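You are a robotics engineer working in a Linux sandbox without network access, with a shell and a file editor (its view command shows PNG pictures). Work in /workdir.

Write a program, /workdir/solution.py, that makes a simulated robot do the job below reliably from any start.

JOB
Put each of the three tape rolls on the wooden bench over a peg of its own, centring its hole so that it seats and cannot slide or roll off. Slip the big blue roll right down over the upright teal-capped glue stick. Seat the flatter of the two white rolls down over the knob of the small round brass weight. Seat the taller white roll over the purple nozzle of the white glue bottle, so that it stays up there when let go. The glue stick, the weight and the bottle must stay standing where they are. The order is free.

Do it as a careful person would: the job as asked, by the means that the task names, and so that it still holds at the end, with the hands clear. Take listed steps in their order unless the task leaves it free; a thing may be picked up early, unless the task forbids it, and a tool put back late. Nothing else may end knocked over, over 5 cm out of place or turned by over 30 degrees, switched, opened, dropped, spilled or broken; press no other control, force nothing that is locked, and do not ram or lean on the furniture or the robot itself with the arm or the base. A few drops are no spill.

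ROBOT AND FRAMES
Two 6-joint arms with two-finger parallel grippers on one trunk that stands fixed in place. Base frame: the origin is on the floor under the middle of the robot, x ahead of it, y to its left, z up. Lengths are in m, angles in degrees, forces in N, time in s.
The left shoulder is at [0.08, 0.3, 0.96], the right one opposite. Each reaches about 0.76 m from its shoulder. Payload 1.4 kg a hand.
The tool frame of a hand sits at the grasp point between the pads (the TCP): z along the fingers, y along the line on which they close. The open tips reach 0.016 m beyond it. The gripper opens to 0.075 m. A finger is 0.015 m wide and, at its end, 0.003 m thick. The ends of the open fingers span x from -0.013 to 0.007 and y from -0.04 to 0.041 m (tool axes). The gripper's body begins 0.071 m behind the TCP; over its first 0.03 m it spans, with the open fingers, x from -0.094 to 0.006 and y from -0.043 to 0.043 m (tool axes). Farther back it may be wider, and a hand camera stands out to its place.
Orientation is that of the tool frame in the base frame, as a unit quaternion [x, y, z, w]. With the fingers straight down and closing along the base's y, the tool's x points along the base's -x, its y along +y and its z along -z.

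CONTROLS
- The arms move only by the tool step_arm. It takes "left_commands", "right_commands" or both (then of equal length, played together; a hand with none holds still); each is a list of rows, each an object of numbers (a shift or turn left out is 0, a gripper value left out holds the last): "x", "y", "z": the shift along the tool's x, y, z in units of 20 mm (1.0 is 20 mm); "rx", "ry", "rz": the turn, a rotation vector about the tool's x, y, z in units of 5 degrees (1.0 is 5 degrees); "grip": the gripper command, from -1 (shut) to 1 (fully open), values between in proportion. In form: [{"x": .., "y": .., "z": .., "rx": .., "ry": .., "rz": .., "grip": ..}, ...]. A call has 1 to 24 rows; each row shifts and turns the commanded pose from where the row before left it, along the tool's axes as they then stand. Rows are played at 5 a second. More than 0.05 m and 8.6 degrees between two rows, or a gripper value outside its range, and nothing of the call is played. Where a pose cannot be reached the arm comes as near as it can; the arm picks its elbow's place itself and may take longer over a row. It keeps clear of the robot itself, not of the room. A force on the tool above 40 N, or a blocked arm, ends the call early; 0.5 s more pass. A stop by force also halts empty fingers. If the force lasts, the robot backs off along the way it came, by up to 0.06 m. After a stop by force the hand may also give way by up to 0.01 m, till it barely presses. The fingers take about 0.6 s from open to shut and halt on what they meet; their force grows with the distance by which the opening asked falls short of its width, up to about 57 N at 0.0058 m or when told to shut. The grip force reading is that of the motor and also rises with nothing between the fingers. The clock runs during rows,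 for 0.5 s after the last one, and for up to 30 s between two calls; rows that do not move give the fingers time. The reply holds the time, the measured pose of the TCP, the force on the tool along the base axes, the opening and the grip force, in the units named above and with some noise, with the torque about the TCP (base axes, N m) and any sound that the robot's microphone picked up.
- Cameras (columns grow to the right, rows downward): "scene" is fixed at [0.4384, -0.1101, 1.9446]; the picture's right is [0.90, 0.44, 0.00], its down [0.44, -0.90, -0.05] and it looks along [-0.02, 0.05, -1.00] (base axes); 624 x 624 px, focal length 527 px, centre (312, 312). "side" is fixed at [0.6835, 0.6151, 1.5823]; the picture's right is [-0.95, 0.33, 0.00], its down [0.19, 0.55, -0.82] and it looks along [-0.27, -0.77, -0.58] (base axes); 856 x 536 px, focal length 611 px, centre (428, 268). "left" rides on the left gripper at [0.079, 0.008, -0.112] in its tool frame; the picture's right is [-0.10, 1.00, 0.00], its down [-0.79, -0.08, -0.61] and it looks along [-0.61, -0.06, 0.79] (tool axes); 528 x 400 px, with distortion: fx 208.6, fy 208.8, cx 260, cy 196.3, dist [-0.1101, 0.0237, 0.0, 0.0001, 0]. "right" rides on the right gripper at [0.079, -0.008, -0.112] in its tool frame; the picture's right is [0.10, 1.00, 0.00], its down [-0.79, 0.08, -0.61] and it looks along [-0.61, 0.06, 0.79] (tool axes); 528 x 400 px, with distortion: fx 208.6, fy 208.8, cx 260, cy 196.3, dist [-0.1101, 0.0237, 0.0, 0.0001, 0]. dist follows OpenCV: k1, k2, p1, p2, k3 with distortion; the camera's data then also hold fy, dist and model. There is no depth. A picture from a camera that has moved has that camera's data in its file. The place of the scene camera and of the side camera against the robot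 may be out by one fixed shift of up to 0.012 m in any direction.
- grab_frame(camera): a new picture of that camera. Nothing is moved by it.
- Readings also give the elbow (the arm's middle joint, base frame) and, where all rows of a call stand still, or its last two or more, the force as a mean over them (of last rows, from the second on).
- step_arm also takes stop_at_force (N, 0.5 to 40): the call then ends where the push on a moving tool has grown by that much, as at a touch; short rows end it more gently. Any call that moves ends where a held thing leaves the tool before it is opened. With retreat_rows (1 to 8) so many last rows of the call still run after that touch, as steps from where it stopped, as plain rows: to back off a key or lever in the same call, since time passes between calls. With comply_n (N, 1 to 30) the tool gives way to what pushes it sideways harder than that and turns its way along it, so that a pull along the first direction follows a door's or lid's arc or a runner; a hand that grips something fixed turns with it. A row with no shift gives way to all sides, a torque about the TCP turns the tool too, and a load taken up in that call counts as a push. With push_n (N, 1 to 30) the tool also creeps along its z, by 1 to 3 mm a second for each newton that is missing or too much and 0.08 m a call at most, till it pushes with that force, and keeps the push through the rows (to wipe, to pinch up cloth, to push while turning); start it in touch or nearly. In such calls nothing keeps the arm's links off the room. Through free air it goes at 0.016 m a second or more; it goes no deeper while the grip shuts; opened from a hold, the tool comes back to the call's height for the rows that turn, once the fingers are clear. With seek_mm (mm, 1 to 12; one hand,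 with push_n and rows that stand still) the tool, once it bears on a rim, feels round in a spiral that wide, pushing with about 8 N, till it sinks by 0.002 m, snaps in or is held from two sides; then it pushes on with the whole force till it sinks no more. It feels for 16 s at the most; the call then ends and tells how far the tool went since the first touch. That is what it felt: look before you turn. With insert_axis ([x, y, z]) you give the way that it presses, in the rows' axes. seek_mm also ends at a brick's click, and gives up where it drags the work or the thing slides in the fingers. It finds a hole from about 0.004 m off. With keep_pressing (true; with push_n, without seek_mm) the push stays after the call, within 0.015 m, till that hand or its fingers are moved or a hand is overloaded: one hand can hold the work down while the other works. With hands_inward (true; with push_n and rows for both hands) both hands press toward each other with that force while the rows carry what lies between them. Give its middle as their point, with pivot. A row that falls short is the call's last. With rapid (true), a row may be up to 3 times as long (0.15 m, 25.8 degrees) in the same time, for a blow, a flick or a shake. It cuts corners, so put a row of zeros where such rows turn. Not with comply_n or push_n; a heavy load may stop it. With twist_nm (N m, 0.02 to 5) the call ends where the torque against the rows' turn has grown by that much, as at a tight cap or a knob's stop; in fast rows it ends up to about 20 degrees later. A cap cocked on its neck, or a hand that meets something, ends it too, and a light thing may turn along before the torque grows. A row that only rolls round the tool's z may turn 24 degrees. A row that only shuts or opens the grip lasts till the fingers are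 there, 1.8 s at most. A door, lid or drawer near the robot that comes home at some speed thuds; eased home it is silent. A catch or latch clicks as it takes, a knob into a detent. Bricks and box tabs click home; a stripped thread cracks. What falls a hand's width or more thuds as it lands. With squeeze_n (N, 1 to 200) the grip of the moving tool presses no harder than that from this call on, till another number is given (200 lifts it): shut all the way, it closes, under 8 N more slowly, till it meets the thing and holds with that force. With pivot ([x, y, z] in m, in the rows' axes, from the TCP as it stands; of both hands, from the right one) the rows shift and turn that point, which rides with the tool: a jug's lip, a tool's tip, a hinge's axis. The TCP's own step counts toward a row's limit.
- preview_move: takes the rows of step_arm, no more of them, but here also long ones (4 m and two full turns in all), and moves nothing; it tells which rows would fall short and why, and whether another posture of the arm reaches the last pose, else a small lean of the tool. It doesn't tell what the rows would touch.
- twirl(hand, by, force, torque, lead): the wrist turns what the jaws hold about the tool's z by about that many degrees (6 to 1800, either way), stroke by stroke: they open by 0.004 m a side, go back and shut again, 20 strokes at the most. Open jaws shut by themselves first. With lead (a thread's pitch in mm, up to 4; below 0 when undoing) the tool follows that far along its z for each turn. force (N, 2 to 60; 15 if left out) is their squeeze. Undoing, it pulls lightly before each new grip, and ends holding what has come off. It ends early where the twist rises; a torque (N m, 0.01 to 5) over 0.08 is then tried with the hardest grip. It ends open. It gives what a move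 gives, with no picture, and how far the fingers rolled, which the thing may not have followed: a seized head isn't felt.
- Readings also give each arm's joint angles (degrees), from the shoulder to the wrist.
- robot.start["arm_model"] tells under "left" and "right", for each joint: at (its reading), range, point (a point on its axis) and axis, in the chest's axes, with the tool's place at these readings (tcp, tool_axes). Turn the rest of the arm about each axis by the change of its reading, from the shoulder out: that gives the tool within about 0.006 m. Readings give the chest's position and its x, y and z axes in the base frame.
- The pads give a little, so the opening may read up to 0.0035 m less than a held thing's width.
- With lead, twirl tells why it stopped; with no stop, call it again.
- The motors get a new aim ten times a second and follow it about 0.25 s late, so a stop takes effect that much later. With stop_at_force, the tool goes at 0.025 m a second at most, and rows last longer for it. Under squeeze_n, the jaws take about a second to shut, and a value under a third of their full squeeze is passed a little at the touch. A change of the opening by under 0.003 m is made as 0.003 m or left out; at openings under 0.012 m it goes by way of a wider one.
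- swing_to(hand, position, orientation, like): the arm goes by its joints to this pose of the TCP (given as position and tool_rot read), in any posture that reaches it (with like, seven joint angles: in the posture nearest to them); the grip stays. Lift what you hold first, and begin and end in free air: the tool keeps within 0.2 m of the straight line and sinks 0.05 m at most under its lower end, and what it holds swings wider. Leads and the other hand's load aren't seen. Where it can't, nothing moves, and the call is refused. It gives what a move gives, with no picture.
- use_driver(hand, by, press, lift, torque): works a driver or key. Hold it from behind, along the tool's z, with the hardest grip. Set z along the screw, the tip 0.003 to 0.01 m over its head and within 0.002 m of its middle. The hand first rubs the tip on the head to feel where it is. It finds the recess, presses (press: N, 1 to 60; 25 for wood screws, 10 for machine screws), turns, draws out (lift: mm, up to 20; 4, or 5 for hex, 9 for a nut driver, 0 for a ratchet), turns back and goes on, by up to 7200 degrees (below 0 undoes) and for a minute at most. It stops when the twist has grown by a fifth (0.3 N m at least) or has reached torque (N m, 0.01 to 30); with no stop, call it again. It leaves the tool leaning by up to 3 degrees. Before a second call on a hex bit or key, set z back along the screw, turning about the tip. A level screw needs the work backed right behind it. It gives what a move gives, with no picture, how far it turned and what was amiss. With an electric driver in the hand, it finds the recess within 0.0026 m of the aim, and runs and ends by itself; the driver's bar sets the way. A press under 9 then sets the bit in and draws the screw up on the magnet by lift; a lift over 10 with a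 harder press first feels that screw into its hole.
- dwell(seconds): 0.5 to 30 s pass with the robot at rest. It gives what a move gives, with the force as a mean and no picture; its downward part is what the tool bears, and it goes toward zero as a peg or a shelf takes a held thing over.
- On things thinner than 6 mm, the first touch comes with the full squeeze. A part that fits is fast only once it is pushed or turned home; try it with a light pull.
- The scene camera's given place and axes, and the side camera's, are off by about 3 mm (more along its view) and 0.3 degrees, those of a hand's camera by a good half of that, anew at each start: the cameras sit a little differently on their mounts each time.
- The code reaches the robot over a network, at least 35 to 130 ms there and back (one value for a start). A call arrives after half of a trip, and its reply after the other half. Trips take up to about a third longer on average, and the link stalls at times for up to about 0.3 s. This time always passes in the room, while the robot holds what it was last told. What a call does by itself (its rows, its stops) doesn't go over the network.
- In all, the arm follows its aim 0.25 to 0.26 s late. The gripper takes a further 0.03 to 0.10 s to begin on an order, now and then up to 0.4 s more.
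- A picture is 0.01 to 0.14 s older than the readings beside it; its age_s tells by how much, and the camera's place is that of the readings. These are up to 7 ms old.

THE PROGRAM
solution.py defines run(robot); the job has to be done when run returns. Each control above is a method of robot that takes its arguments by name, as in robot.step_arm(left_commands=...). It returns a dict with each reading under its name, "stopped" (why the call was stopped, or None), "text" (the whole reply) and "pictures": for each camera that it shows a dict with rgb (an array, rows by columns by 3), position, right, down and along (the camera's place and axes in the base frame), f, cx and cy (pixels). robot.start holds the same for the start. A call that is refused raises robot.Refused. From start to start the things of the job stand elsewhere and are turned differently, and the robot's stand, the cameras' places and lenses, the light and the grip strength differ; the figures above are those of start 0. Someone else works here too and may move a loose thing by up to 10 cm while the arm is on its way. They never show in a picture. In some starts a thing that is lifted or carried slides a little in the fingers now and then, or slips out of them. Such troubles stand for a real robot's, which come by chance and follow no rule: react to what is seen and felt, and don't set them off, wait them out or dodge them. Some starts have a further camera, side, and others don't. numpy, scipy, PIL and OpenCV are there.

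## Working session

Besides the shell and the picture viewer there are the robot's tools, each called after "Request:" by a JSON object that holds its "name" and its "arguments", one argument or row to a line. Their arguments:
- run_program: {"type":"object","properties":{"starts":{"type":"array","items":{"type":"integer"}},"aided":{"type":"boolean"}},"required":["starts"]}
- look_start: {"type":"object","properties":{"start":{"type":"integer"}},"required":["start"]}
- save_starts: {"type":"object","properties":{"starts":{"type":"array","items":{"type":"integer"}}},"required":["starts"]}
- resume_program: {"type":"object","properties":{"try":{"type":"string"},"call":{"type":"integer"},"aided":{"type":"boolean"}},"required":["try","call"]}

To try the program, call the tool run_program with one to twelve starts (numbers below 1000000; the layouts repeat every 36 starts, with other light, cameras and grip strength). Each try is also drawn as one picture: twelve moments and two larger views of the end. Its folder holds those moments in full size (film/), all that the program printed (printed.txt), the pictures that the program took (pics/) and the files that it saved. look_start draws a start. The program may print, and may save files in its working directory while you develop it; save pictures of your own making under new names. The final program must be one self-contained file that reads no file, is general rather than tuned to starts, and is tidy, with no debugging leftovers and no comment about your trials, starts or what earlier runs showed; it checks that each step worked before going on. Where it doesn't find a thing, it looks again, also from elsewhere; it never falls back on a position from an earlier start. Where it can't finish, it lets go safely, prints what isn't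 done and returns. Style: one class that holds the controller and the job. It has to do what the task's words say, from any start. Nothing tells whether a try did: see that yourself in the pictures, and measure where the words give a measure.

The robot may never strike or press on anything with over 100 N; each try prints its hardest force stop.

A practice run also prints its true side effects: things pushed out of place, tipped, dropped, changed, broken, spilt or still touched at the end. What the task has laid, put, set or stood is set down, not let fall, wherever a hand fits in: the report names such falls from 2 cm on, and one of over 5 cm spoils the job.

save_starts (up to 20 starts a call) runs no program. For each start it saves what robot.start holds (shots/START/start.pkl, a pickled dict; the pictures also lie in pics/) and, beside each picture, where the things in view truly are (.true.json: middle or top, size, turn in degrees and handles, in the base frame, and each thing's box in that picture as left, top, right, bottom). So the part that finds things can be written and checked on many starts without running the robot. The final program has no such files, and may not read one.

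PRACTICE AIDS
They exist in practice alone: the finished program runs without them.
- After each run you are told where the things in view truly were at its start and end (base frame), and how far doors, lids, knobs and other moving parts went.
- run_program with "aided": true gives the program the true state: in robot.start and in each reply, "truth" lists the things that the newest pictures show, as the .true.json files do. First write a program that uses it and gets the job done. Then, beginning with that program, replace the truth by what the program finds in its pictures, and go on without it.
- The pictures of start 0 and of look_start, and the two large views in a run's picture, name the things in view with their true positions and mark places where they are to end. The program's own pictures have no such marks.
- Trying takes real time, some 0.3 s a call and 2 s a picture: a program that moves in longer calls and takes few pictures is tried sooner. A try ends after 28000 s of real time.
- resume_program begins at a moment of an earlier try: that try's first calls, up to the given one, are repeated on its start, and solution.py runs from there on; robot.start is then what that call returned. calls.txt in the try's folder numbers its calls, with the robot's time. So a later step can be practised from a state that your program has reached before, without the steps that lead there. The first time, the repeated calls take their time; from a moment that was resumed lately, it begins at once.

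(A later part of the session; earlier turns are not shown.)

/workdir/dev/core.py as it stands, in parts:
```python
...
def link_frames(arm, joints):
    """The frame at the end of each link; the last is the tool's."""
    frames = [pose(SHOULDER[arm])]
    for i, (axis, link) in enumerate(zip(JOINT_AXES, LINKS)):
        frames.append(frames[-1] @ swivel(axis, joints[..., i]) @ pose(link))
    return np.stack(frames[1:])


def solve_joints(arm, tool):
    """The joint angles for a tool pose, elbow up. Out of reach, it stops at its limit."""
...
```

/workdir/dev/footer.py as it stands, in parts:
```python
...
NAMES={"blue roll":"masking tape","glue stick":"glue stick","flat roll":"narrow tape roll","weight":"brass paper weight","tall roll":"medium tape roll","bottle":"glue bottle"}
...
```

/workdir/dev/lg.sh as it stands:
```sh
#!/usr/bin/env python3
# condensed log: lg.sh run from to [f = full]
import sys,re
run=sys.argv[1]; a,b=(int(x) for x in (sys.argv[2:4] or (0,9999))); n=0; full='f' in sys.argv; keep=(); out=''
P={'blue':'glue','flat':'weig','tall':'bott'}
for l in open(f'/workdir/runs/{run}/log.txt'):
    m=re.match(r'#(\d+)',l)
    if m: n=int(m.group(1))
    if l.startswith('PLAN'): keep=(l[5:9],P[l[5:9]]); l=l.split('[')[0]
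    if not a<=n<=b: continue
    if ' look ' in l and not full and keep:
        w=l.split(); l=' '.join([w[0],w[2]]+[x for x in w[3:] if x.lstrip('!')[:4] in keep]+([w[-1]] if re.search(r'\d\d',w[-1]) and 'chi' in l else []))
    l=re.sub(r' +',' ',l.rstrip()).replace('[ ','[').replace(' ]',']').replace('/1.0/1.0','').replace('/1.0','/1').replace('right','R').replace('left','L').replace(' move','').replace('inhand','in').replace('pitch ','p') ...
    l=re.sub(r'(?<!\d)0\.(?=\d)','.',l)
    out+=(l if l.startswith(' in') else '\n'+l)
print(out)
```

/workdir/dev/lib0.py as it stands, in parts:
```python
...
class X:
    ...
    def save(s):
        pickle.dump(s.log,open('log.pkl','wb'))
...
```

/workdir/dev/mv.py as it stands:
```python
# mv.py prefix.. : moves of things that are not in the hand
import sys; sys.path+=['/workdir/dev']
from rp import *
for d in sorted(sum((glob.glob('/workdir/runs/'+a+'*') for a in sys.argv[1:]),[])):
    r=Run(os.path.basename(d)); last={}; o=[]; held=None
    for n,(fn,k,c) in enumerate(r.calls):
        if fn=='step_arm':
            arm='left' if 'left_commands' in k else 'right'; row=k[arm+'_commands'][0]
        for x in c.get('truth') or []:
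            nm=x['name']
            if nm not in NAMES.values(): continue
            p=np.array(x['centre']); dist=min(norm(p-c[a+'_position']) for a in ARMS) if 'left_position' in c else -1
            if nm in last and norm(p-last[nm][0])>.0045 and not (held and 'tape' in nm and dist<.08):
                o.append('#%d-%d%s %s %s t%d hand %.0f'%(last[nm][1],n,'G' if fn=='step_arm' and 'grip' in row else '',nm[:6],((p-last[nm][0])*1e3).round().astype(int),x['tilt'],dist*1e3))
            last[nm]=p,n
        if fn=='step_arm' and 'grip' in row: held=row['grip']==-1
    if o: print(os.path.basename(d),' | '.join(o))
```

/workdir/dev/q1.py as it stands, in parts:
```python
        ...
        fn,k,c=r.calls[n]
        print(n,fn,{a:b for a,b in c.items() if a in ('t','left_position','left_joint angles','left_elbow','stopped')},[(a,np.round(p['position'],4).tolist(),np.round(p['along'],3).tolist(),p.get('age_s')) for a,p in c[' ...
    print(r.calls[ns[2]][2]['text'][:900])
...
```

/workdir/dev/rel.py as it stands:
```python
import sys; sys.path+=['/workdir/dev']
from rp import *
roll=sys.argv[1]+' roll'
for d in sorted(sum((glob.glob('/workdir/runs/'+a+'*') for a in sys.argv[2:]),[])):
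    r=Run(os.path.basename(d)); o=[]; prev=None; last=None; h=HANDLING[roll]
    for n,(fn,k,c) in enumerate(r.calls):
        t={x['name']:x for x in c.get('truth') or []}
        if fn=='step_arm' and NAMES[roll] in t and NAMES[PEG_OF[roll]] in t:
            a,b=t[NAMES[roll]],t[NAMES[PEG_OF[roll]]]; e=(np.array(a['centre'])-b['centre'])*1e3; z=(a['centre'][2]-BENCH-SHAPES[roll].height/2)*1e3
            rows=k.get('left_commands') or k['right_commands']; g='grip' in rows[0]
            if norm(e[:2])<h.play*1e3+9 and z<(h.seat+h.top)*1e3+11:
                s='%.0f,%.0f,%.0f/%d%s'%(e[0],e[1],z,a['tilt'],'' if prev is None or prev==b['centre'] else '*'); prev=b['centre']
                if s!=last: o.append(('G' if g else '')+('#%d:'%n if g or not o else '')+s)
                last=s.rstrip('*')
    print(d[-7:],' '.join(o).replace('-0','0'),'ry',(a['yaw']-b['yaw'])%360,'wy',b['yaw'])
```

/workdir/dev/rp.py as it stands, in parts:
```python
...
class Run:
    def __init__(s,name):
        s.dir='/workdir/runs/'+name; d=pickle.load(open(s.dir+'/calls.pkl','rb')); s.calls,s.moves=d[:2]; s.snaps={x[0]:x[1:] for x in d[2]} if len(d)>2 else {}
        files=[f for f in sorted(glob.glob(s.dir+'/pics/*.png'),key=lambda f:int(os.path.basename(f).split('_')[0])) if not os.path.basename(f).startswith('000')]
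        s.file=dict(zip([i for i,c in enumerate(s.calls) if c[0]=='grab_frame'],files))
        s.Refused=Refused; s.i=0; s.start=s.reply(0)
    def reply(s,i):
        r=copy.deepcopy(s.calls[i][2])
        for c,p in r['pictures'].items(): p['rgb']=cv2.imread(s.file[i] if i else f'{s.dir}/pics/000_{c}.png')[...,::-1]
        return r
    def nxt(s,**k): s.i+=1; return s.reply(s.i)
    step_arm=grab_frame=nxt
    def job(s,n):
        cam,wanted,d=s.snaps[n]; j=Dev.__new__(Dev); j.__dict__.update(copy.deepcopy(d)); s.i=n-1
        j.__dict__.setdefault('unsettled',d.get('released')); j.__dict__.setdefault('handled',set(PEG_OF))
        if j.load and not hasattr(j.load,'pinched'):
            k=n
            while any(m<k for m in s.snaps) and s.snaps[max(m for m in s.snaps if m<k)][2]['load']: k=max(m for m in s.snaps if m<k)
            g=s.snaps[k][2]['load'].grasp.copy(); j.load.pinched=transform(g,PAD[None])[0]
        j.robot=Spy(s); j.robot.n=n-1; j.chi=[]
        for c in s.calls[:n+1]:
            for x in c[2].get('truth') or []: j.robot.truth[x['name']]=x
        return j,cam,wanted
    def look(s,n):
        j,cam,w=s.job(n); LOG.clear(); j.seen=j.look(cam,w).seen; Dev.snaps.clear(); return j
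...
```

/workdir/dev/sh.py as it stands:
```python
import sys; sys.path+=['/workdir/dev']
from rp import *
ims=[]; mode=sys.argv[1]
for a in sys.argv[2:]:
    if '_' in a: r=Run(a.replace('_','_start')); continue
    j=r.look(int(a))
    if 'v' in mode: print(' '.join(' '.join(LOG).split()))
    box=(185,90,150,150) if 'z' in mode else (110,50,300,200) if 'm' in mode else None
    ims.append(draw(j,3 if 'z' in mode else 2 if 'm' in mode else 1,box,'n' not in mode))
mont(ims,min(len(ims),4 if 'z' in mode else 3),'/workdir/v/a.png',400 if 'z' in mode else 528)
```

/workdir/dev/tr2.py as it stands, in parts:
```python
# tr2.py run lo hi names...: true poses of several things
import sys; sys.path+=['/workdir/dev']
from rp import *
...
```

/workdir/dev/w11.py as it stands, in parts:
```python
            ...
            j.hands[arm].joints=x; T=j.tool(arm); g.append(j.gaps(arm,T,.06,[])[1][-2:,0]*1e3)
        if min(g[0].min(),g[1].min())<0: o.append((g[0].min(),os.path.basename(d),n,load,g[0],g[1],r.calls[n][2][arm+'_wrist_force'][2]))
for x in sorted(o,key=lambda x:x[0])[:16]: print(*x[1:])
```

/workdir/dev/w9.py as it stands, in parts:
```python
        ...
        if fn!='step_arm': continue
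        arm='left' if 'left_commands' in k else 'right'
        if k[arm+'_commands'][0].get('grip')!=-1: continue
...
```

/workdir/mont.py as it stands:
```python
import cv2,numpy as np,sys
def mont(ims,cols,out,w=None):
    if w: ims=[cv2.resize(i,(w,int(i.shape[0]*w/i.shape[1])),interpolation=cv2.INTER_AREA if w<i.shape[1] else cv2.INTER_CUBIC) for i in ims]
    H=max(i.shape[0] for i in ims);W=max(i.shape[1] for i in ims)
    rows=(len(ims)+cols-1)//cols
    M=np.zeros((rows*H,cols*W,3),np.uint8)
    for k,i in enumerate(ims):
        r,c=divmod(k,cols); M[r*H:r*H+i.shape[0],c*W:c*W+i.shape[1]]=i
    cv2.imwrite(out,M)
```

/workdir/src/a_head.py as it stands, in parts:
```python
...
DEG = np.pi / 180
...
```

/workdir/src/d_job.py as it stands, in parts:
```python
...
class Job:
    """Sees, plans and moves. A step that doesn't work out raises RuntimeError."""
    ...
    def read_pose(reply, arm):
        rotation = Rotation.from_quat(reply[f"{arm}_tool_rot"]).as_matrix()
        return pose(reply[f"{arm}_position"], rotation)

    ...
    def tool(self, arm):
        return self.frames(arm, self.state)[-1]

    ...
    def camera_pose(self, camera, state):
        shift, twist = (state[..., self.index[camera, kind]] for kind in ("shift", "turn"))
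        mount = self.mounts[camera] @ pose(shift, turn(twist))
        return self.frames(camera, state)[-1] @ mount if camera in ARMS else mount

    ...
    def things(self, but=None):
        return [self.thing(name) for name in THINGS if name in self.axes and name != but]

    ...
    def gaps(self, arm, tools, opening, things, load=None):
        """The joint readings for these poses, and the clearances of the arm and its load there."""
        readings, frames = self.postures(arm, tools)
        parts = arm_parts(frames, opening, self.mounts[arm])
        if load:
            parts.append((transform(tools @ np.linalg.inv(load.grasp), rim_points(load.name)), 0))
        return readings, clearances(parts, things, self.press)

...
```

```bash
cd /workdir && python3 dev/mv.py 025; python3 dev/rel.py blue 025; for s in 548 368 224 620; do echo == $s; python3 dev/lg.sh 025_start$s 0 300 | awk '/PLAN blue/{f=1} /PLAN tall/{f=0} f' | awk '/STEP seat/{f=1} /STEP park/{f=0} f' | tail -14 | cut -c1-170; done
```

```text
025_start224 #120-121 glue s [-4  2  1] t0 hand 62
025_start368 #89-90 glue s [ 11  14 -32] t86 hand 56 | #90-91 glue s [16 19 -4] t90 hand 45
025_start548 #62-63 glue s [-12   8   0] t0 hand 57
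025_start620 #64-65G glue s [-4  2 -1] t0 hand 63
tart224 #116:-13,12,93/19 -14,13,55/13 -19,13,17/9 -20,13,9/8* G#122:-22,13,0/0* ry 311.0 wy -179.0
tart368 #84:-16,14,99/23 -15,15,60/18 -18,14,22/13* -13,15,48/16* -29,3,32/13* ry 75.0 wy 63.0
tart476 #65:-16,13,88/18 -17,12,45/12 -18,15,23/9 -18,15,18/8* G#70:-17,15,0/0 ry 308.0 wy -179.0
tart548 #57:-16,14,98/19 -16,13,59/13 -18,13,29/9 -15,16,37/11 -10,10,16/8* -10,10,9/7 G#65:-11,5,0/0 ry 306.0 wy -175.0
tart584 #77:-14,11,98/24 -16,12,58/18 -11,14,38/16 -16,14,16/13 G#83:-16,15,0/0 ry 313.0 wy -180.0
tart620 #59:-14,12,93/18 -15,13,53/13 -17,14,22/9 -17,16,19/8* G#65:-21,16,0/0* ry 311.0 wy -178.0
tart656 #61:-16,13,94/21 -16,12,57/15 -15,13,32/12 -14,14,22/11 -13,13,19/11 G#68:-12,11,0/0 ry 312.0 wy -180.0
tart692 #76:-14,12,96/18 -16,13,51/12 -18,15,35/10* -19,15,16/8* G#81:-19,15,0/0 -19,15,0/0* ry 312.0 wy -179.0
start75 #64:-4,4,90/15 -4,3,53/9 -3,5,20/7 -3,4,9/4 -3,5,4/3 G#71:-3,5,0/0 ry 203.0 wy 76.0
start82 #30:-17,1,89/15 -15,2,50/10 -15,1,23/6 -16,3,7/4 -15,3,4/3 G#37:-15,3,1/1 ry 28.0 wy -40.0
start83 #30:-7,7,92/15 -8,8,54/10 -6,8,20/6 -6,9,7/4 -6,8,5/3 G#37:-6,8,1/1 ry 156.0 wy -76.0
start84 #60:-5,-4,90/15 -5,-4,52/9 -4,-4,21/5 -4,-3,8/4 -4,-4,4/3 G#67:-5,-4,0/0 ry 117.0 wy 33.0
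== 548
#55 L 2 [-.4 -1.5 -2.] off [-1.2 .3 -2.8]
#56 L glue:.89/.9/.8 blue:1.00/1/.8 in [15.4 -45.5 12.8] p53.4 s-.1 t20.0 rel [-10.5 13.2 111.8] err [6.2 -5.2 -.4] [4.9 -4.3 .5]
#57 L 8 [1.8 -.4 -18.8] off [-1.2 .5 4.7]
#58 L 6 [2.3 -.1 -39.1] off [0. -.6 -.6]
#59 L glue:.85/.6/.6 blue:1.00/1/.8 in [15.4 -45.5 12.8] p53.4 s-.1 t12.9 rel [-10.9 12.2 57.6] err [7.1 -5.1 -1.1] [4.8 -4.3 .6]
#60 L 8 [1.7 .5 -30.1] off [1.5 .4 2.]
#61 L glue:.80/1/.5 blue:.97/1/.8 1,3,15,6 in [15.4 -45.5 12.8] p53.4 s-.1 t8.7 rel [-12.5 11.3 28.9] err [8.5 -6. .4] [4.8 -4.3 .6]
#62 L 5 [1.6 1.3 -13.2] off [4.3 1.5 14.6]
#63 L 9 [-5.9 -2.8 2.2] off [-5.6 .3 -13.1]
#64 L 8 [4.9 -.5 -3.1] off [-2.8 1.1 -3.8]
#65 grip L {'grip': -.28} .027
#66 L 8 [0. 0. 60.] off [-.6 .1 -5.5]
#67 L blue:.89/1/.8 !glue:.58/.9/.9
#68 L 11 [0. 0. 83.] off [-1.7 .1 -1.8]
== 368
#87 L 8 [1.7 -0. -32.3] off [-.8 .8 -2.9]
#88 L glue:.85/.8/.5 blue:.87/1/.8 in [18.8 -45.5 16.] p53.4 s-.6 t7.7 rel [-13.3 13.1 18.6] err [10.1 -6.8 -2.1] [7.1 -5.9 -.6]
#89 L 9 [3.4 .1 -10.4] off [1.7 .3 10.4]
#90 L 7 [-4.4 -1.3 1.7] off [-.6 1.4 6.4]
#91 L 4 [.6 -1.3 -19.8] off [5.9 2.3 14.2]
#92 L 8 [-6.2 -1.3 1.7] off [-.6 -.3 4.9]
#93 L 5 [1.1 .4 -20.2] off [6.6 1.2 16.6]
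#94 L 6 [-6. -3.9 2.] off [1.1 .7 8.7]
#95 L 5 [-.3 -.4 -26.4] off [3.6 .9 12.3]
#96 L 2 [-3.2 -.9 -13.9] off [-1.3 .3 -9.2]
#97 grip L {'grip': -.28} .0269
#98 L 8 [0. 0. 60.] off [2.1 -.6 15.]
#99 L !blue:.45/.0/.4 !glue:.35/.0/.8 37,71
#100 L 11 [0. 0. 83.] off [1.2 1.4 2.3]
== 224
#112 L glue:.97/1/.6 blue:.97/1/.8 in [17.3 -43.8 12.9] p53.9 s.0 t22.2 rel [-10.9 12.7 132.3] err [.6 4.5 -1.2] [.2 3.9 .3]
#113 L 4 [2.3 .2 -11.1] off [.1 -.2 -3.2]
#114 L 1 [-.1 -0. -3.1] off [.4 1.2 1.6]
#115 L glue:.97/.9/.7 blue:.87/1/.8 in [17.3 -43.8 12.9] p53.9 s.0 t20.0 rel [-8.6 13.6 116.5] err [1.3 4.4 -.9] [.2 3.9 .3]
#116 L 8 [.4 -1.5 -23.2] off [.6 .6 -.2]
#117 L 7 [.7 -.1 -39.2] off [.5 1.6 .5]
#118 L glue:.97/1/.6 blue:.97/1/.8 in [17.3 -43.8 12.9] p53.9 s.0 t12.1 rel [-9.8 13.6 52.9] err [1.6 4.3 -1.9] [0. 3.8 .3]
#119 L 6 [1.1 -1.2 -27.4] off [-1.4 -.1 -5.9]
#120 L glue:.87/1/.4 blue:1.00/1/.8 2,1,10,3,3 in [17.3 -43.8 12.9] p53.9 s.0 t8.1 rel [-14.4 13. 18.] err [2.9 3.8 1.3] [.1 3.9 .4]
#121 L 9 [4.2 .5 -6.7] off [-.2 -.2 -2.]
#122 grip L {'grip': -.28} .0275
#123 L 8 [0. 0. 60.] off [3. -0. 17.2]
#124 L !blue:.44/1/.9 !glue:.26/.4/.8 145,42
#125 L 11 [0. 0. 83.] off [2.2 .1 8.6]
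== 620
#55 L glue:.96/.9/.6 blue:1.00/1/.9 in [17.4 -45.5 12.5] p53.4 s.0 t22.9 rel [-8.4 12.7 139.5] err [4.1 -1.8 0.] [3.4 -1.4 .5]
#56 L 3 [.3 -.5 -18.3] off [-.4 -.3 -.7]
#57 L 2 [.3 .4 -5.5] off [-.3 -1. -.3]
#58 L glue:.94/.9/.8 blue:1.00/1/.9 in [17.4 -45.5 12.5] p53.4 s.0 t20.1 rel [-10.5 11.1 114.5] err [3.6 -2.3 .3] [3.4 -1.4 .5]
#59 L 8 [1.2 1.4 -21.4] off [.3 -.3 .5]
#60 L 6 [.9 .8 -39.4] off [-.5 -.8 -0.]
#61 L glue:.96/1/.6 blue:1.00/1/.9 in [17.4 -45.5 12.5] p53.4 s.0 t12.3 rel [-12.1 11.9 52.5] err [3.5 -2.5 -.2] [3.3 -1.4 .5]
#62 L 9 [2.6 1.1 -27.2] off [1. -.8 -2.7]
#63 L glue:.76/1/.5 blue:1.00/1/.9 2,4,27,1,13 in [17.4 -45.5 12.5] p53.4 s.0 t8.4 rel [-11.3 9.7 23.1] err [7.2 -5.6 1.5] [3.3 -1.4 .5]
#64 L 3 [.1 2.5 -9.8] off [-1.2 .1 -7.3]
#65 grip L {'grip': -.28} .0274
#66 L 8 [0. 0. 60.] off [1. .6 4.1]
#67 L !blue:.37/.7/1 !glue:.18/.0/.9 356,18
#68 L 11 [0. 0. 83.] off [.6 .4 6.2]
```

```bash
cd /workdir && cat > dev/tr3.py <<'E'
# tr3.py run name lo hi : joints wanted, commanded, read, and the true roll
import sys; sys.path+=['/workdir/dev']
from rp import *
r=Run(sys.argv[1].replace('_','_start')); roll=sys.argv[2]+' roll'; lo,hi=map(int,sys.argv[3:5]); arm=None
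mv={m[0]:m for m in r.moves}
for n,(fn,k,c) in enumerate(r.calls):
    if fn=='step_arm': arm='left' if 'left_commands' in k else 'right'
    t={x['name']:x for x in c.get('truth') or []}.get(NAMES[roll])
    if lo<=n<=hi and fn=='step_arm':
        T=Job.read_pose(c,arm); q=solve_joints(arm,T)
        print(n,'tcp',T[:3,3]*1e3,'q',q[1:4]/DEG,'rd',c[arm+'_joint angles'][1:5],'Fx',c[arm+'_wrist_force'][0],*(('d',np.array(t['centre'])*1e3-T[:3,3]*1e3,t['tilt']) if t else ()),*(('want',mv[n][4][1:4]/DEG,'cmd',mv[n][6][1:4]/DEG) if n in mv else ()))
    elif lo<=n<=hi and t: print(n,'   look d',np.array(t['centre'])*1e3-T[:3,3]*1e3,t['tilt'])
if len(sys.argv)>5: print(r.calls[int(sys.argv[5])][2].get('text'))
E
python3 dev/tr3.py 025_368 blue 84 100 93;  python3 dev/tr3.py 025_620 blue 59 67; python3 dev/tr3.py 025_548 blue 57 67; sed -n 1,200p dev/footer.py | grep -n "moves" 
```

```text
84 tcp [719.5 114.5 983.3] q [54.9 34.2 24.3] rd [54.9, 0.0, 48.0, 10.5] Fx 0.1 d [ -6.5 -46.5   7.7] 23 want [55.4 33.9 24.3] cmd [54.6 33.9 22.9]
85 tcp [721.  113.9 945.1] q [60.9 27.4 30.7] rd [60.9, 0.0, 41.1, 17.0] Fx -9.2 d [ -7.  -44.9   6.9] 18 want [60.8 27.4 30.9] cmd [60.1 27.4 29.4]
86    look d [ -7.  -44.9   6.9] 18
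87 tcp [721.4 114.6 910.6] q [66.9 20.2 36.4] rd [66.9, 0.0, 34.0, 22.6] Fx 13.9 d [-10.4 -46.6   3.4] 13 want [67.2 19.  37.2] cmd [66.5 18.9 35.9]
88    look d [-10.4 -46.6   2.4] 13
89 tcp [726.4 113.2 910.9] q [71.5 10.9 41.4] rd [71.4, 0.0, 24.9, 27.5] Fx -5.4 d [-10.4 -44.2  29.1] 16 want [72.7 10.  42.3] cmd [72.1  9.2 41.4]
90 tcp [721.6 115.  919.1] q [66.9 18.4 38. ] rd [67.0, 0.0, 32.0, 24.4] Fx -7.1 d [-10.6 -44.    4.9] 13 want [67.2 19.2 37. ] cmd [66.7 18.3 36.3]
91 tcp [727.8 113.8 914. ] q [71.3 11.1 40.7] rd [71.2, 0.0, 24.9, 26.9] Fx 9.8 d [-12.8 -42.8   4. ] 14 want [70.4 14.5 40.3] cmd [69.9 13.6 39.6]
92 tcp [720.7 114.7 920.6] q [65.5 21.2 36.1] rd [65.6, 0.0, 34.7, 22.5] Fx 5.2 d [ -8.7 -43.7   4.4] 14 want [66.3 20.6 36.2] cmd [65.7 19.8 35.4]
93 tcp [728.2 113.8 917.5] q [69.7 14.  38.7] rd [69.5, 0.0, 28.2, 24.7] Fx 11.0 d [-14.2 -43.8   1.5] 14 want [69.9 15.3 39.9] cmd [69.5 14.4 39.2]
94 tcp [722.4 112.6 928.3] q [65.7 19.8 36.5] rd [65.8, 0.0, 33.2, 22.9] Fx 1.9 d [ -8.4 -42.6   5.7] 15 want [65.8 20.9 35.8] cmd [65.3 20.1 35.1]
95 tcp [725.2 112.1 914.8] q [70.  13.3 40.1] rd [69.9, 0.0, 27.2, 26.2] Fx 2.7 d [-12.2 -44.1  11.2] 14 want [70.2 14.7 40.1] cmd [69.6 13.9 39.3]
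96 tcp [721.  113.  892.2] q [73.6  9.  44. ] rd [74.5, 0.0, 21.0, 31.2] Fx -2.7 d [ -8.  -45.   30.8] 14 want [70.5 14.1 40.5] cmd [70.  13.2 39.8]
97 tcp [728.8 110.2 919.8] q [71.7  9.3 41.3] rd [71.8, 0.0, 23.0, 27.6] Fx 9.1 d [-23.8 -37.2 -12.8] 15
98 tcp [731.9 108.5 993.6] q [60.3 22.5 29.7] rd [60.2, 0.0, 36.5, 15.7] Fx -11.1 d [-26.9 -35.5 -86.6] 15 want [61.  23.1 30.2] cmd [60.5 22.2 29.5]
99    look d [-26.9 -35.5 -86.6] 15
100 tcp [ 736.1  108.4 1077.8] q [55.3 22.5 23. ] rd [55.2, 0.0, 36.4, 9.2] Fx -9.0 d [ -31.1  -35.4 -170.8] 15 want [54.7 23.8 22.6] cmd [54.7 23.3 22.2]
t: 188.3
left_position: [0.7282, 0.1138, 0.9175]
left_tool_rot: [0.032, 0.868, 0.03, 0.494]
left_wrist_force: [11.0, -4.6, 0.2]
left_ft_torque: [0.07, 0.05, 0.03]
left_gripper_width: 0.0179
left_gripper_force: 26.2
left_joint angles: [19.4, 69.5, 0.0, 28.2, 24.7, 107.8, 5.4]
left_elbow: [0.3119, 0.2111, 1.0532]
right_position: [0.2631, -0.2968, 1.0854]
right_tool_rot: [0.008, 0.968, -0.008, 0.251]
right_wrist_force: [0.4, 0.3, 0.3]
right_ft_torque: [0.02, 0.03, 0.0]
right_gripper_width: 0.0656
right_gripper_force: 0.2
right_joint angles: [2.2, -26.3, 0.0, 101.7, 75.6, 92.3, 2.6]
right_elbow: [-0.0371, -0.3041, 1.197]
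left joints allow a turn about the tool's z of: [120.0, -110.0]
chest position: [-0.0001, -0.0001, 0.9598]
chest axes: [[1.0, 0.0, 0.0001], [0.0, 1.0, 0.0], [-0.0001, 0.0, 1.0]]
59 tcp [722.5 112.2 979.7] q [56.9 31.2 25.8] rd [56.8, 0.0, 45.1, 11.9] Fx 3.8 d [ -7.5 -46.2   5.3] 18 want [56.7 31.6 25.5] cmd [56.4 31.2 24.2]
60 tcp [721.7 112.5 941.2] q [62.1 25.6 31.8] rd [62.2, 0.0, 39.1, 18.3] Fx -1.4 d [ -7.7 -45.5   3.8] 13 want [62.7 24.4 32.6] cmd [62.4 24.  31.3]
61    look d [ -7.7 -45.5   3.8] 13
62 tcp [724.6 111.7 912.1] q [70.3 13.3 40. ] rd [70.3, 0.0, 27.0, 26.2] Fx 3.4 d [-12.6 -43.7   1.9] 9 want [69.1 15.2 39.1] cmd [69.2 14.  38.4]
63    look d [-12.6 -43.7   1.9] 9
64 tcp [723.5 114.8 895.1] q [73.6  9.  43.3] rd [74.4, 0.0, 21.0, 30.4] Fx 9.2 d [-12.5 -43.8  15.9] 8 want [72.4 10.2 42.3] cmd [71.6 10.4 40.9]
65 tcp [725.9 114.2 901.5] q [73.2  9.  42.7] rd [74.3, 0.0, 20.4, 30.2] Fx 7.2 d [-22.9 -41.2  -9.5] 0
66 tcp [727.6 114.3 964. ] q [60.5 26.2 29.1] rd [60.4, 0.0, 40.1, 15.4] Fx -12.5 d [-24.6 -41.3 -72. ] 0 want [61.2 25.  30.5] cmd [60.5 25.2 29.2]
67    look d [-24.6 -41.3 -72. ] 0
57 tcp [720.8 113.3 982.9] q [55.6 33.2 24.4] rd [55.6, 0.0, 47.0, 10.6] Fx 8.7 d [ -7.8 -45.3   7.1] 19 want [56.5 32.3 24.9] cmd [55.8 32.5 23.2]
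58 tcp [721.6 112.2 944.2] q [61.5 26.6 30.8] rd [61.5, 0.0, 40.4, 17.0] Fx -8.3 d [ -8.6 -45.2   6.8] 13 want [61.6 26.1 31.2] cmd [60.9 26.3 29.5]
59    look d [ -8.6 -45.2   6.8] 13
60 tcp [724.2 112.1 916.9] q [68.6 16.  38.4] rd [68.7, 0.0, 29.6, 24.7] Fx 4.4 d [-13.2 -45.1   4.1] 9 want [67.8 17.8 37.5] cmd [67.2 17.7 36.1]
61    look d [-13.2 -45.1   4.1] 9
62 tcp [730.3 112.9 918.6] q [72.1  9.  41.2] rd [72.5, 0.0, 21.9, 27.9] Fx 2.6 d [-16.3 -42.9  10.4] 11 want [72.5 10.2 41.7] cmd [71.4 11.2 39.8]
63 tcp [718.  114.8 907.5] q [65.8 23.  35. ] rd [65.9, 0.0, 36.6, 21.3] Fx -14.2 d [-11.  -42.8   0.5] 8 want [66.6 19.6 36. ] cmd [65.7 21.5 34.4]
64 tcp [720.6 114.5 900.8] q [68.9 17.8 38.1] rd [68.8, 0.0, 31.8, 24.1] Fx 9.8 d [-13.6 -42.5   0.2] 7 want [70.4 14.  40. ] cmd [69.6 15.9 38.4]
65 tcp [722.4 113.8 908.7] q [69.7 14.7 39.8] rd [69.6, 0.0, 28.9, 25.8] Fx 6.8 d [-16.4 -46.8 -16.7] 0
66 tcp [723.  113.7 961.7] q [59.1 29.3 27.6] rd [59.2, 0.0, 42.8, 14.1] Fx -5.1 d [-17.  -46.7 -69.7] 0 want [59.6 27.  29.5] cmd [58.7 29.  27.9]
67    look d [-17.  -46.7 -69.7] 0
26:    moves=[]
54:        s.moves.append((s.robot.n,arm,q0,c0,want,h.joints,solve_joints(arm,h.command),s.load.name if s.load else None))
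77:        pickle.dump((spy.calls,Dev.moves,Dev.snaps),open('calls.pkl','wb'))
```

```bash
cd /workdir && cat > dev/el.py <<'E'
import sys; sys.path+=['/workdir/dev']
from rp import *
rows=[]
for d in sorted(glob.glob('/workdir/runs/0[12]*')):
    n=os.path.basename(d)
    if int(n[:3])<18 or not os.path.exists(d+'/calls.pkl'): continue
    r=Run(n)
    for m in r.moves:
        k,arm,q0,c0,want,q,cmd,load=m
        c=r.calls[k][2]; T=Job.read_pose(c,arm)
        W=link_frames(arm,want)[-1]
        rows.append((int(n[:3]),int(n.split('start')[1]),k,want[2]/DEG,c[arm+'_joint angles'][3]-13.8,(T-W)[2,3]*1e3,{'blue roll':0,'flat roll':1,'tall roll':2,None:3}[load]))
a=np.array(rows); np.save('/tmp/el.npy',a)
for lo,hi in ((0,11),(11,13),(13,15),(15,17),(17,19),(19,21),(21,24),(24,28),(28,35),(35,50),(50,200)):
    s=(a[:,3]>=lo)&(a[:,3]<hi)
    print(lo,hi,s.sum(),'|dz| pct50/90',np.percentile(abs(a[s,5]),[50,90]).round(1),'|de|',np.percentile(abs(a[s,4]-a[s,3]),[50,90]).round(1),'layouts',sorted(set((a[s,1]%36).astype(int).tolist()))[:14],'loads',np.bincount(a[s,6].astype(int),minlength=4))
E
python3 dev/el.py; python3 dev/lg.sh 025_start584 8 62 | cut -c1-170; python3 dev/tr3.py 025_584 flat 24 50
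```

```text
0 11 9 |dz| pct50/90 [ 4.1 11.2] |de| [2.2 2.8] layouts [2, 8] loads [5 3 0 1]
11 13 13 |dz| pct50/90 [4.4 6.8] |de| [0.8 3. ] layouts [8] loads [7 6 0 0]
13 15 25 |dz| pct50/90 [4.8 9.3] |de| [1.3 3.2] layouts [8] loads [10 15  0  0]
15 17 28 |dz| pct50/90 [4.3 7.6] |de| [0.7 2.4] layouts [8] loads [ 8 20  0  0]
17 19 30 |dz| pct50/90 [2.6 5.9] |de| [0.7 2.1] layouts [8] loads [15 15  0  0]
19 21 23 |dz| pct50/90 [2.5 7.5] |de| [0.8 1.7] layouts [8] loads [11 12  0  0]
21 24 37 |dz| pct50/90 [1.9 7.5] |de| [0.7 1.5] layouts [2, 8] loads [16 12  0  9]
24 28 153 |dz| pct50/90 [2.6 7.2] |de| [0.5 1.3] layouts [8] loads [ 24 100   0  29]
28 35 204 |dz| pct50/90 [2.6 8.1] |de| [0.4 1. ] layouts [8, 24] loads [82 81  0 41]
35 50 690 |dz| pct50/90 [1.9 5.2] |de| [0.3 0.7] layouts [0, 1, 2, 3, 4, 5, 6, 7, 8, 9, 10, 11, 12, 14] loads [ 81  78 335 196]
50 200 3289 |dz| pct50/90 [1.5 4.8] |de| [0.2 0.5] layouts [0, 1, 2, 3, 4, 5, 6, 7, 8, 9, 10, 11, 12, 14] loads [ 541  532  334 1882]

#8 look scene flat:.85 tall:.99 glue:.96 blue:.87 weig:.79 bott:.86 chi 0,0,0,0,0,0
STEP park
STEP park
PLAN flat roll R cost 151.3 p66 heading 22 80.6s
STEP pick
#9 grip R {'grip': .8666666666666669} .0699
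#10 R 20 [327.1 78.1 -108.8] off [.8 1.3 -2.8]
#11 R flat:.89/.5/1 weig:.85/.9/1
#12 R 8 [.3 3. -32.1] off [.2 -1.9 .1]
#13 R flat:.88/.2/1 weig:.81/.8/.8
#14 R 5 [-.3 1.8 -25.1] off [-1.6 .1 -1.5]
#15 R flat:.92/.0/.5 weig:1.00/.6/.2
#16 R 3 [1.7 .4 -9.] off [-1.5 .8 -2.3]
#17 R 1 [1.4 -.9 2.3] off [1.8 1.2 2.2]
#18 R 1 [-1.8 -1.3 -2.3] off [.5 .3 1.1]
#19 grip R {'grip': -1.0} .0507
#20 R 5 [0. 0. 35.] off [.1 .6 -1.3]
#21 R weig:.88/.9/1 flat:.80/.0/1 in [12.1 -0. 20.4] p66.1 s-.0 t4.4 rel [-190.1 -83.4 34.6] err [4.8 1.1 -.6] [5.3 .6 -.1]
STEP seat
#22 scene weig:.80
#23 R 14 [132.6 2.4 40.6] off [-.1 .7 2.8]
#24 R weig:.95/.9/1 flat:.77/.1/1 in [12.1 -0. 20.4] p66.1 s-.0 t8.6 rel [-68. -25.4 79.4] err [4.7 .8 .1] [4.6 .5 -0.]
#25 R 8 [67.4 -3.1 -13.8] off [.2 0. 2.2]
#26 R weig:.94 flat:.84/.1/1 in [12.1 -0. 20.4] p66.1 s-.0 t7.5 rel [-4.4 -1.6 67.4] err [3.8 .5 .3] [4. .4 -0.]
#27 R 3 [-.3 -.3 -9.1] off [.8 -0. 1.1]
#28 R 2 [-.8 .3 -7.1] off [-1.3 -1. -5.4]
#29 R 1 [1.3 1.1 5.3] off [-1. -.9 -3.4]
#30 R 1 [1. 1. 3.3] off [-1.1 -.4 -1.7]
#31 R weig:.92 flat:.83/.1/1 in [12.1 -0. 20.4] p66.1 s-.0 t5.3 rel [-6. -2.9 49.7] err [4.4 .2 .5] [4. .4 -.1]
#32 R 8 [8. .3 -11.] off [.4 -.5 5.4]
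#33 R 3 [0. 0. 21.3] off [0. .2 -5.5]
#34 scene
#35 sweig:.91/.7/.6
#36 R weig:.76 flat:.82/.1/1 in [12.1 -0. 20.4] p66.1 s-.0 t6.1 rel [1. .5 59.6] err [1.7 1.9 -.6] [2.3 1.7 -.1]
#37 R 3 [-8.6 -0. 5.2] off [.4 .7 -2.]
#38 R weig:.91 flat:.81/.0/1 in [12.1 -0. 20.4] p66.1 s-.0 t7.3 rel [-6.2 -2.1 62.9] err [1.3 2.3 -2.3] [2.3 1.7 -.1]
#39 R 2 [-0. -.6 -10.6] off [1.1 -.1 7.9]
#40 R 2 [-1.1 .2 -8.1] off [0. -.5 -.1]
#41 R weig:.92 flat:.84/.1/1 in [12.1 -0. 20.4] p66.1 s-.0 t5.6 rel [-6.6 -2.3 52.] err [2. 2.1 -.2] [2.2 1.6 -.1]
#42 R 8 [8.6 -.4 -13.3] off [-.1 .9 1.4]
#43 R 3 [-.7 -0. -2.4] off [-.3 -.2 5.5]
#44 R 9 [-.9 .3 1.] off [.6 .1 4.4]
#45 R 6 [-1. 0. -11.2] off [1.5 -0. 4.8]
#46 R 5 [-.6 1.3 1.2] off [.8 -.2 2.5]
#47 R 5 [-1.2 .3 -8.6] off [2.4 1. 7.4]
#48 grip R {'grip': .7600000000000002} .0655
#49 R 8 [0. 0. 60.] off [.1 -1.4 3.2]
#50 R !flat:.15/1/.4 !weig:.46/1/.3
STEP park
#52 R 30 [-457.2 -292.4 74.3] off [.3 -.2 1.2]
#53 scene flat:.76/1/.9 weig:.82/.6/.5
STEP park
STEP park
PLAN blue roll L cost 60.0 p53 heading 5 14.6s
STEP pick
#54 grip L {'grip': .1200000000000001} .0422
#56 L 24 [413.8 9.4 -117.7] off [-.8 -.8 -.4]
#57 L blue:.89 glue:.83/.7/1
#58 L 7 [4.2 2.5 -25.4] off [-0. .6 -0.]
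#59 L blue:.95 glue:.86/.7/.9
#60 L 5 [-.1 -.8 -25.4] off [-.3 -.3 -.4]
#61 L blue:.88/1/.9 glue:.88/.8/1
#62 L 2 [.6 .1 -9.2] off [1. .4 2.1]Traceback (most recent call last):
  File "/workdir/dev/tr3.py", line 12, in <module>
    elif lo<=n<=hi and t: print(n,'   look d',np.array(t['centre'])*1e3-T[:3,3]*1e3,t['tilt'])
                                                                        ^
NameError: name 'T' is not defined. Did you mean: 't'?
```

```bash
cd /workdir && python3 dev/tr3.py 025_584 flat 25 50; python3 dev/rel.py flat 025 | cut -c1-260;  python3 dev/lg.sh 025_start584 85 125 | grep -v ' off ' | cut -c1-150; python3 -c "
import numpy as np
a=np.load('/tmp/el.npy')
for l in range(36):
    s=a[:,1]%36==l
    if s.any(): print(l,int(np.percentile(a[s,3],2)),end=' | ')
"
```

```text
25 tcp [727.4 -19.5 964. ] q [62.9 27.8 16.4] rd [63.0, 0.0, 41.5, 2.7] Fx -3.3 d [ 10.6   4.5 -11. ] 7 want [63.  28.1 16.1] cmd [62.9 28.2 16. ]
26    look d [ 10.6   4.5 -11. ] 7
27 tcp [727.9 -19.6 956. ] q [64.7 24.9 19.2] rd [64.6, 0.0, 38.8, 5.3] Fx 9.4 d [ 10.1   3.6 -12. ] 6 want [64.5 25.4 19. ] cmd [64.4 25.6 18.8]
28 tcp [726.3 -21.  943.5] q [64.6 27.4 17.6] rd [64.5, 0.0, 41.3, 3.6] Fx -5.4 d [  9.7   4.  -11.5] 5 want [64.6 26.6 17.8] cmd [64.3 27.2 17.4]
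29 tcp [726.5 -20.7 945.5] q [64.5 27.1 17.7] rd [64.5, 0.0, 40.9, 3.9] Fx -5.0 d [  9.5   3.7 -11.5] 5 want [64.6 26.5 17.8] cmd [64.4 26.8 17.5]
30 tcp [726.2 -20.2 947.2] q [64.4 26.9 18. ] rd [64.5, 0.0, 40.6, 4.2] Fx 5.8 d [  9.8   4.2 -12.2] 5 want [64.6 26.5 17.8] cmd [64.4 26.7 17.5]
31    look d [  9.8   4.2 -12.2] 5
32 tcp [733.6 -17.2 941.7] q [71.7 12.5 26.6] rd [71.8, 0.0, 25.9, 13.1] Fx -7.3 d [  9.4   4.2 -11.7] 4 want [71.2 14.7 25.1] cmd [71.  14.5 24.7]
33 tcp [733.8 -16.9 957.5] q [68.1 18.1 22.2] rd [68.3, 0.0, 31.6, 8.6] Fx -1.6 d [ 10.2   3.9 -11.5] 6 want [67.8 17.7 22.5] cmd [67.6 17.6 22.1]
34    look d [ 10.2   3.9 -11.5] 6
35    look d [ 10.2   3.9 -11.5] 6
36    look d [ 10.2   3.9 -11.5] 6
37 tcp [726.5 -19.4 960.7] q [62.7 28.9 15.7] rd [62.7, 0.0, 42.7, 1.9] Fx -13.6 d [ 10.5   3.4 -10.7] 7 want [62.3 29.4 15.3] cmd [62.  29.2 15.1]
38    look d [10.5  3.4 -9.7] 7
39 tcp [727.7 -19.6 958. ] q [63.7 27.2 16.9] rd [63.7, 0.0, 40.9, 3.2] Fx -1.2 d [ 10.3   3.6 -11. ] 7 want [64.2 27.1 17.5] cmd [63.6 27.3 17. ]
40 tcp [726.8 -20.3 949.8] q [64.3 26.9 17.8] rd [64.2, 0.0, 40.8, 3.9] Fx 7.1 d [  9.2   4.3 -11.8] 5 want [64.2 27.2 17.5] cmd [63.8 27.3 17.2]
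41    look d [  9.2   4.3 -11.8] 5
42 tcp [734.  -16.7 938. ] q [71.7 13.5 25.5] rd [71.8, 0.0, 27.1, 11.9] Fx 6.9 d [  9.    3.7 -14. ] 3 want [72.1 12.8 26. ] cmd [71.6 12.9 25.5]
43 tcp [733.6 -17.1 941.3] q [73.2  9.  29.3] rd [73.9, 0.0, 21.4, 16.2] Fx -6.2 d [  9.4   4.1 -11.3] 3 want [73.2 10.1 28.4] cmd [72.8 10.2 27.8]
44 tcp [733.  -16.9 946.7] q [68.4 19.4 21.4] rd [68.5, 0.0, 33.1, 7.6] Fx -7.6 d [ 10.    3.9 -11.7] 5 want [68.9 18.7 22.2] cmd [68.5 18.8 21.7]
45 tcp [733.2 -16.8 940.3] q [71.8 12.5 26.7] rd [71.7, 0.0, 26.5, 12.8] Fx -5.6 d [  9.8   3.8 -11.3] 4 want [71.7 13.1 26.9] cmd [71.3 13.2 26.4]
46 tcp [733.2 -15.7 944.1] q [69.3 17.9 22.3] rd [69.4, 0.0, 31.4, 8.7] Fx 2.8 d [  9.8   3.7 -12.1] 5 want [69.4 17.9 22.6] cmd [69.  17.9 22.2]
47 tcp [733.6 -14.2 942.9] q [72.4 11.1 27.1] rd [72.5, 0.0, 24.7, 13.4] Fx -0.8 d [ 10.4   2.2 -11.9] 4 want [72.2 12.2 27.3] cmd [71.8 12.3 26.9]
48 tcp [733.7 -14.5 941.4] q [72.4 11.3 27. ] rd [72.3, 0.0, 25.2, 13.1] Fx 3.0 d [ 11.3   4.5 -14.4] 20
49 tcp [ 734.8  -15.6 1004.6] q [63.2 22.3 16.9] rd [63.1, 0.0, 36.1, 3.1] Fx -12.1 d [ 10.2   5.6 -77.6] 20 want [63.5 22.  17.4] cmd [63.  22.1 16.8]
50    look d [ 10.2   5.6 -77.6] 20
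tart224 #29:-6,-3,52/7 -6,-3,49/6 -6,-2,48/7 -5,-2,48/7 -5,-2,54/7 1,1,46/5 -8,-1,49/6 -6,0,52/6 -6,-2,51/6 1,0,50/5* -6,-3,53/7 -6,-3,52/6 -5,-4,48/6 -5,-3,52/6 -5,-3,54/7 0,0,40/4 0,0,45/4 -1,-2,49/6 0,-2,45/5 0,-2,50/6 -1,-2,46/4 0,-4,50/6 1,-3,46/5 1,-2,47
tart368 #26:-5,-3,50/6 -6,-3,49/6 -6,-2,51/7 0,3,47/5 -8,-3,52/6 -7,-2,51/7 2,3,46/6 -5,-1,45/7 -7,-1,45/6 -5,-1,48/7 0,0,39/4* 0,0,41/4 -1,0,42/6 0,0,36/5* G#58:1,0,21/0 ry 146.0 wy 108.0
tart476 #25:-5,-3,55/4 -6,-3,47/4 -6,-3,49/5 -5,-3,55/5 -6,-3,51/5 0,0,39/3 0,0,39/2 -1,0,38/3 0,-1,39/2* G#35:0,0,21/0 ry 146.0 wy 108.0
tart548 #28:-6,-2,52/6 0,0,36/4 G#31:1,0,21/0 ry 146.0 wy 108.0
tart584 #28:-7,-4,46/5 -7,-4,48/5 -7,-3,49/5 0,0,44/4 -7,-3,52/5 -1,0,38/3* -1,0,44/3 -1,0,49/5 -1,0,43/4 -1,1,46/5 0,0,45/4* G#48:1,2,41/20 0,3,40/28 0,3,40/31 ry 142.0 wy 108.0
tart620 #26:-7,-2,47/6 -7,-2,49/6 -6,-3,51/7 0,0,37/5 G#33:1,0,21/0 ry 145.0 wy 108.0
tart656 #26:-6,-2,49/7 -5,-2,51/7 0,0,38/5 G#30:1,0,21/0 ry 145.0 wy 108.0
tart692 #26:-8,-2,46/5 -7,-2,44/5 -7,-2,51/6 1,1,46/4 -8,-3,48/5 -6,-3,55/5 -5,-2,55/6 -8,-3,44/5 -8,-3,47/5 -5,-2,55/6 -7,-3,50/5 0,0,33/3 G#50:1,0,21/0 ry 146.0 wy 108.0
start75 #30:-6,-4,51/11 -1,0,39/10 0,0,27/3 1,0,23/1 0,0,21/0 ry 213.0 wy 133.0
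start82 #60:-5,2,55/12 -6,3,49/12 -5,2,54/13 0,0,39/10 0,0,29/4 1,0,24/2 0,1,23/1 -1,1,23/3 -1,1,23/1 0,1,23/3 0,2,22/1 G#72:0,2,21/0 ry 108.0 wy 107.0
start83 #92:-7,-4,51/12 -1,0,40/10 0,0,30/4 1,0,25/2 1,0,23/1 -2,-1,22/2 0,0,22/1 G#100:0,0,21/0 ry 74.0 wy -173.0
start84 #25:-4,-4,52/12 -1,0,40/10* 0,0,37/5 0,0,35/10* 1,0,28/4* -1,-1,22/2 -1,-1,22/1 -1,-1,22/2 0,-1,21/1 G#35:0,-1,21/0 ry 263.0 wy -23.0

#85 L blue:.96/.0/.7 glue:.90/.9/.9
STEP park
#89 scene blue:.85/1/.9 glue:.93 14,0,1,0,0
#90 sblue:.88/1/.9 glue:.97
STEP park
STEP park
PLAN tall roll R cost 8.4 p78 heading 25 .5s
STEP pick
#91 grip R {'grip': .8666666666666669} .0696
#93 R tall:.83/.6/1 bott:.89/.9/1
#95 R !tall:.56/.6/.3 bott:.76/.7/1
#97 R
#99 grip R {'grip': -1.0} .0474
#101 R bott:.86/1/.3 tall:.83/.0/.6 in [11.2 -0. 12.2] p77.9 s-.0 t5.5 rel [-215.5 -35.5 42.5] err [.7 1.5 -.3] [1.3 1.4 .6]
STEP seat
#102 scene bott:.91
#104 R bott:.98/.8/1 tall:.78/.0/.8 in [11.2 -0. 12.2] p77.9 s-.0 t5.8 rel [-77.9 -8.3 195.4] err [1.1 1. -1.3] [1.3 1.4 .6]
#106 R bott:.99/.8/1 tall:.85/.0/.8 in [11.2 -0. 12.2] p77.9 s-.0 t5.8 rel [-.8 .4 198.2] err [1.2 1.6 .5] [1.3 1.4 .6]
#109 R bott:.85/.8/1 tall:.79/.0/.8 in [11.2 -0. 12.2] p77.9 s-.0 t4.4 rel [.1 -.1 182.] err [.4 1.2 -.8] [1.3 1.3 .6]
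#113 grip R {'grip': .7600000000000002} .0666
#115 R tall:.98/.6/1 bott:.95/.8/.5
STEP park
#118 scene tall:.97
#119 stall:.97 !bott:.92/.0/.5
STEP park
STEP park
0 48 | 1 43 | 2 29 | 3 47 | 4 41 | 5 49 | 6 44 | 7 45 | 8 13 | 9 38 | 10 50 | 11 48 | 12 45 | 14 51 | 15 51 | 16 47 | 17 39 | 18 43 | 19 38 | 20 52 | 21 44 | 22 40 | 23 40 | 24 31 | 25 52 | 26 44 | 27 40 | 28 41 | 29 49 | 30 41 | 31 58 | 32 53 | 33 39 | 34 45 | 35 51 | 
```

```bash
cd /workdir && cat > /tmp/a.py <<'E'
import sys; sys.path+=['/workdir/dev']
from rp import *
for run,n in (('025_start548',61),('025_start368',88),('025_start620',63)):
    r=Run(run); j=r.look(n); arm='left'
    print(j.press[:3,3], [t.name for t in j.things()])
    q,g=j.gaps(arm,j.tool(arm)[None],0.019,j.things(),j.load); print((g[0]*1e3).round(0).astype(int)[3:].tolist(), j.camera_pose(arm,j.state)[:3,3])
E
python3 /tmp/a.py; python3 dev/sh.py f 025_548 59 61
```

```text
[ 0.9 -0.1  0.9] ['weight', 'glue stick', 'bottle', 'tall roll', 'flat roll']
[[36, 39, 81, 54, 258, 340, 73], [36, 39, 41, 27, 211, 298, 35], [77, 72, 81, 43, 238, 309, 75], [105, 130, 121, 49, 257, 300, 114], [14, 148, 108, 60, 264, 276, 102], [13, 214, 167, 134, 328, 321, 166], [21, 38, 11, 23, 199, 280, 1]] [0.6 0.1 0.9]
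[ 0.9 -0.1  0.9] ['weight', 'glue stick', 'bottle', 'tall roll', 'flat roll']
[[29, 40, 80, 56, 260, 341, 72], [29, 40, 41, 30, 213, 298, 33], [71, 87, 91, 42, 245, 307, 85], [100, 129, 120, 49, 259, 301, 113], [9, 147, 108, 62, 266, 278, 104], [9, 215, 170, 137, 331, 323, 169], [11, 30, 4, 22, 171, 222, 3]] [0.6 0.1 0.9]
[ 0.9 -0.1  0.9] ['weight', 'glue stick', 'bottle', 'tall roll', 'flat roll']
[[32, 35, 77, 52, 255, 339, 66], [32, 35, 37, 24, 208, 296, 82], [73, 83, 87, 38, 239, 304, 78], [101, 145, 132, 63, 262, 298, 123], [11, 143, 104, 57, 262, 275, 97], [10, 206, 162, 129, 326, 323, 160], [15, 34, 4, 25, 138, 257, -2]] [0.6 0.1 0.9]
```

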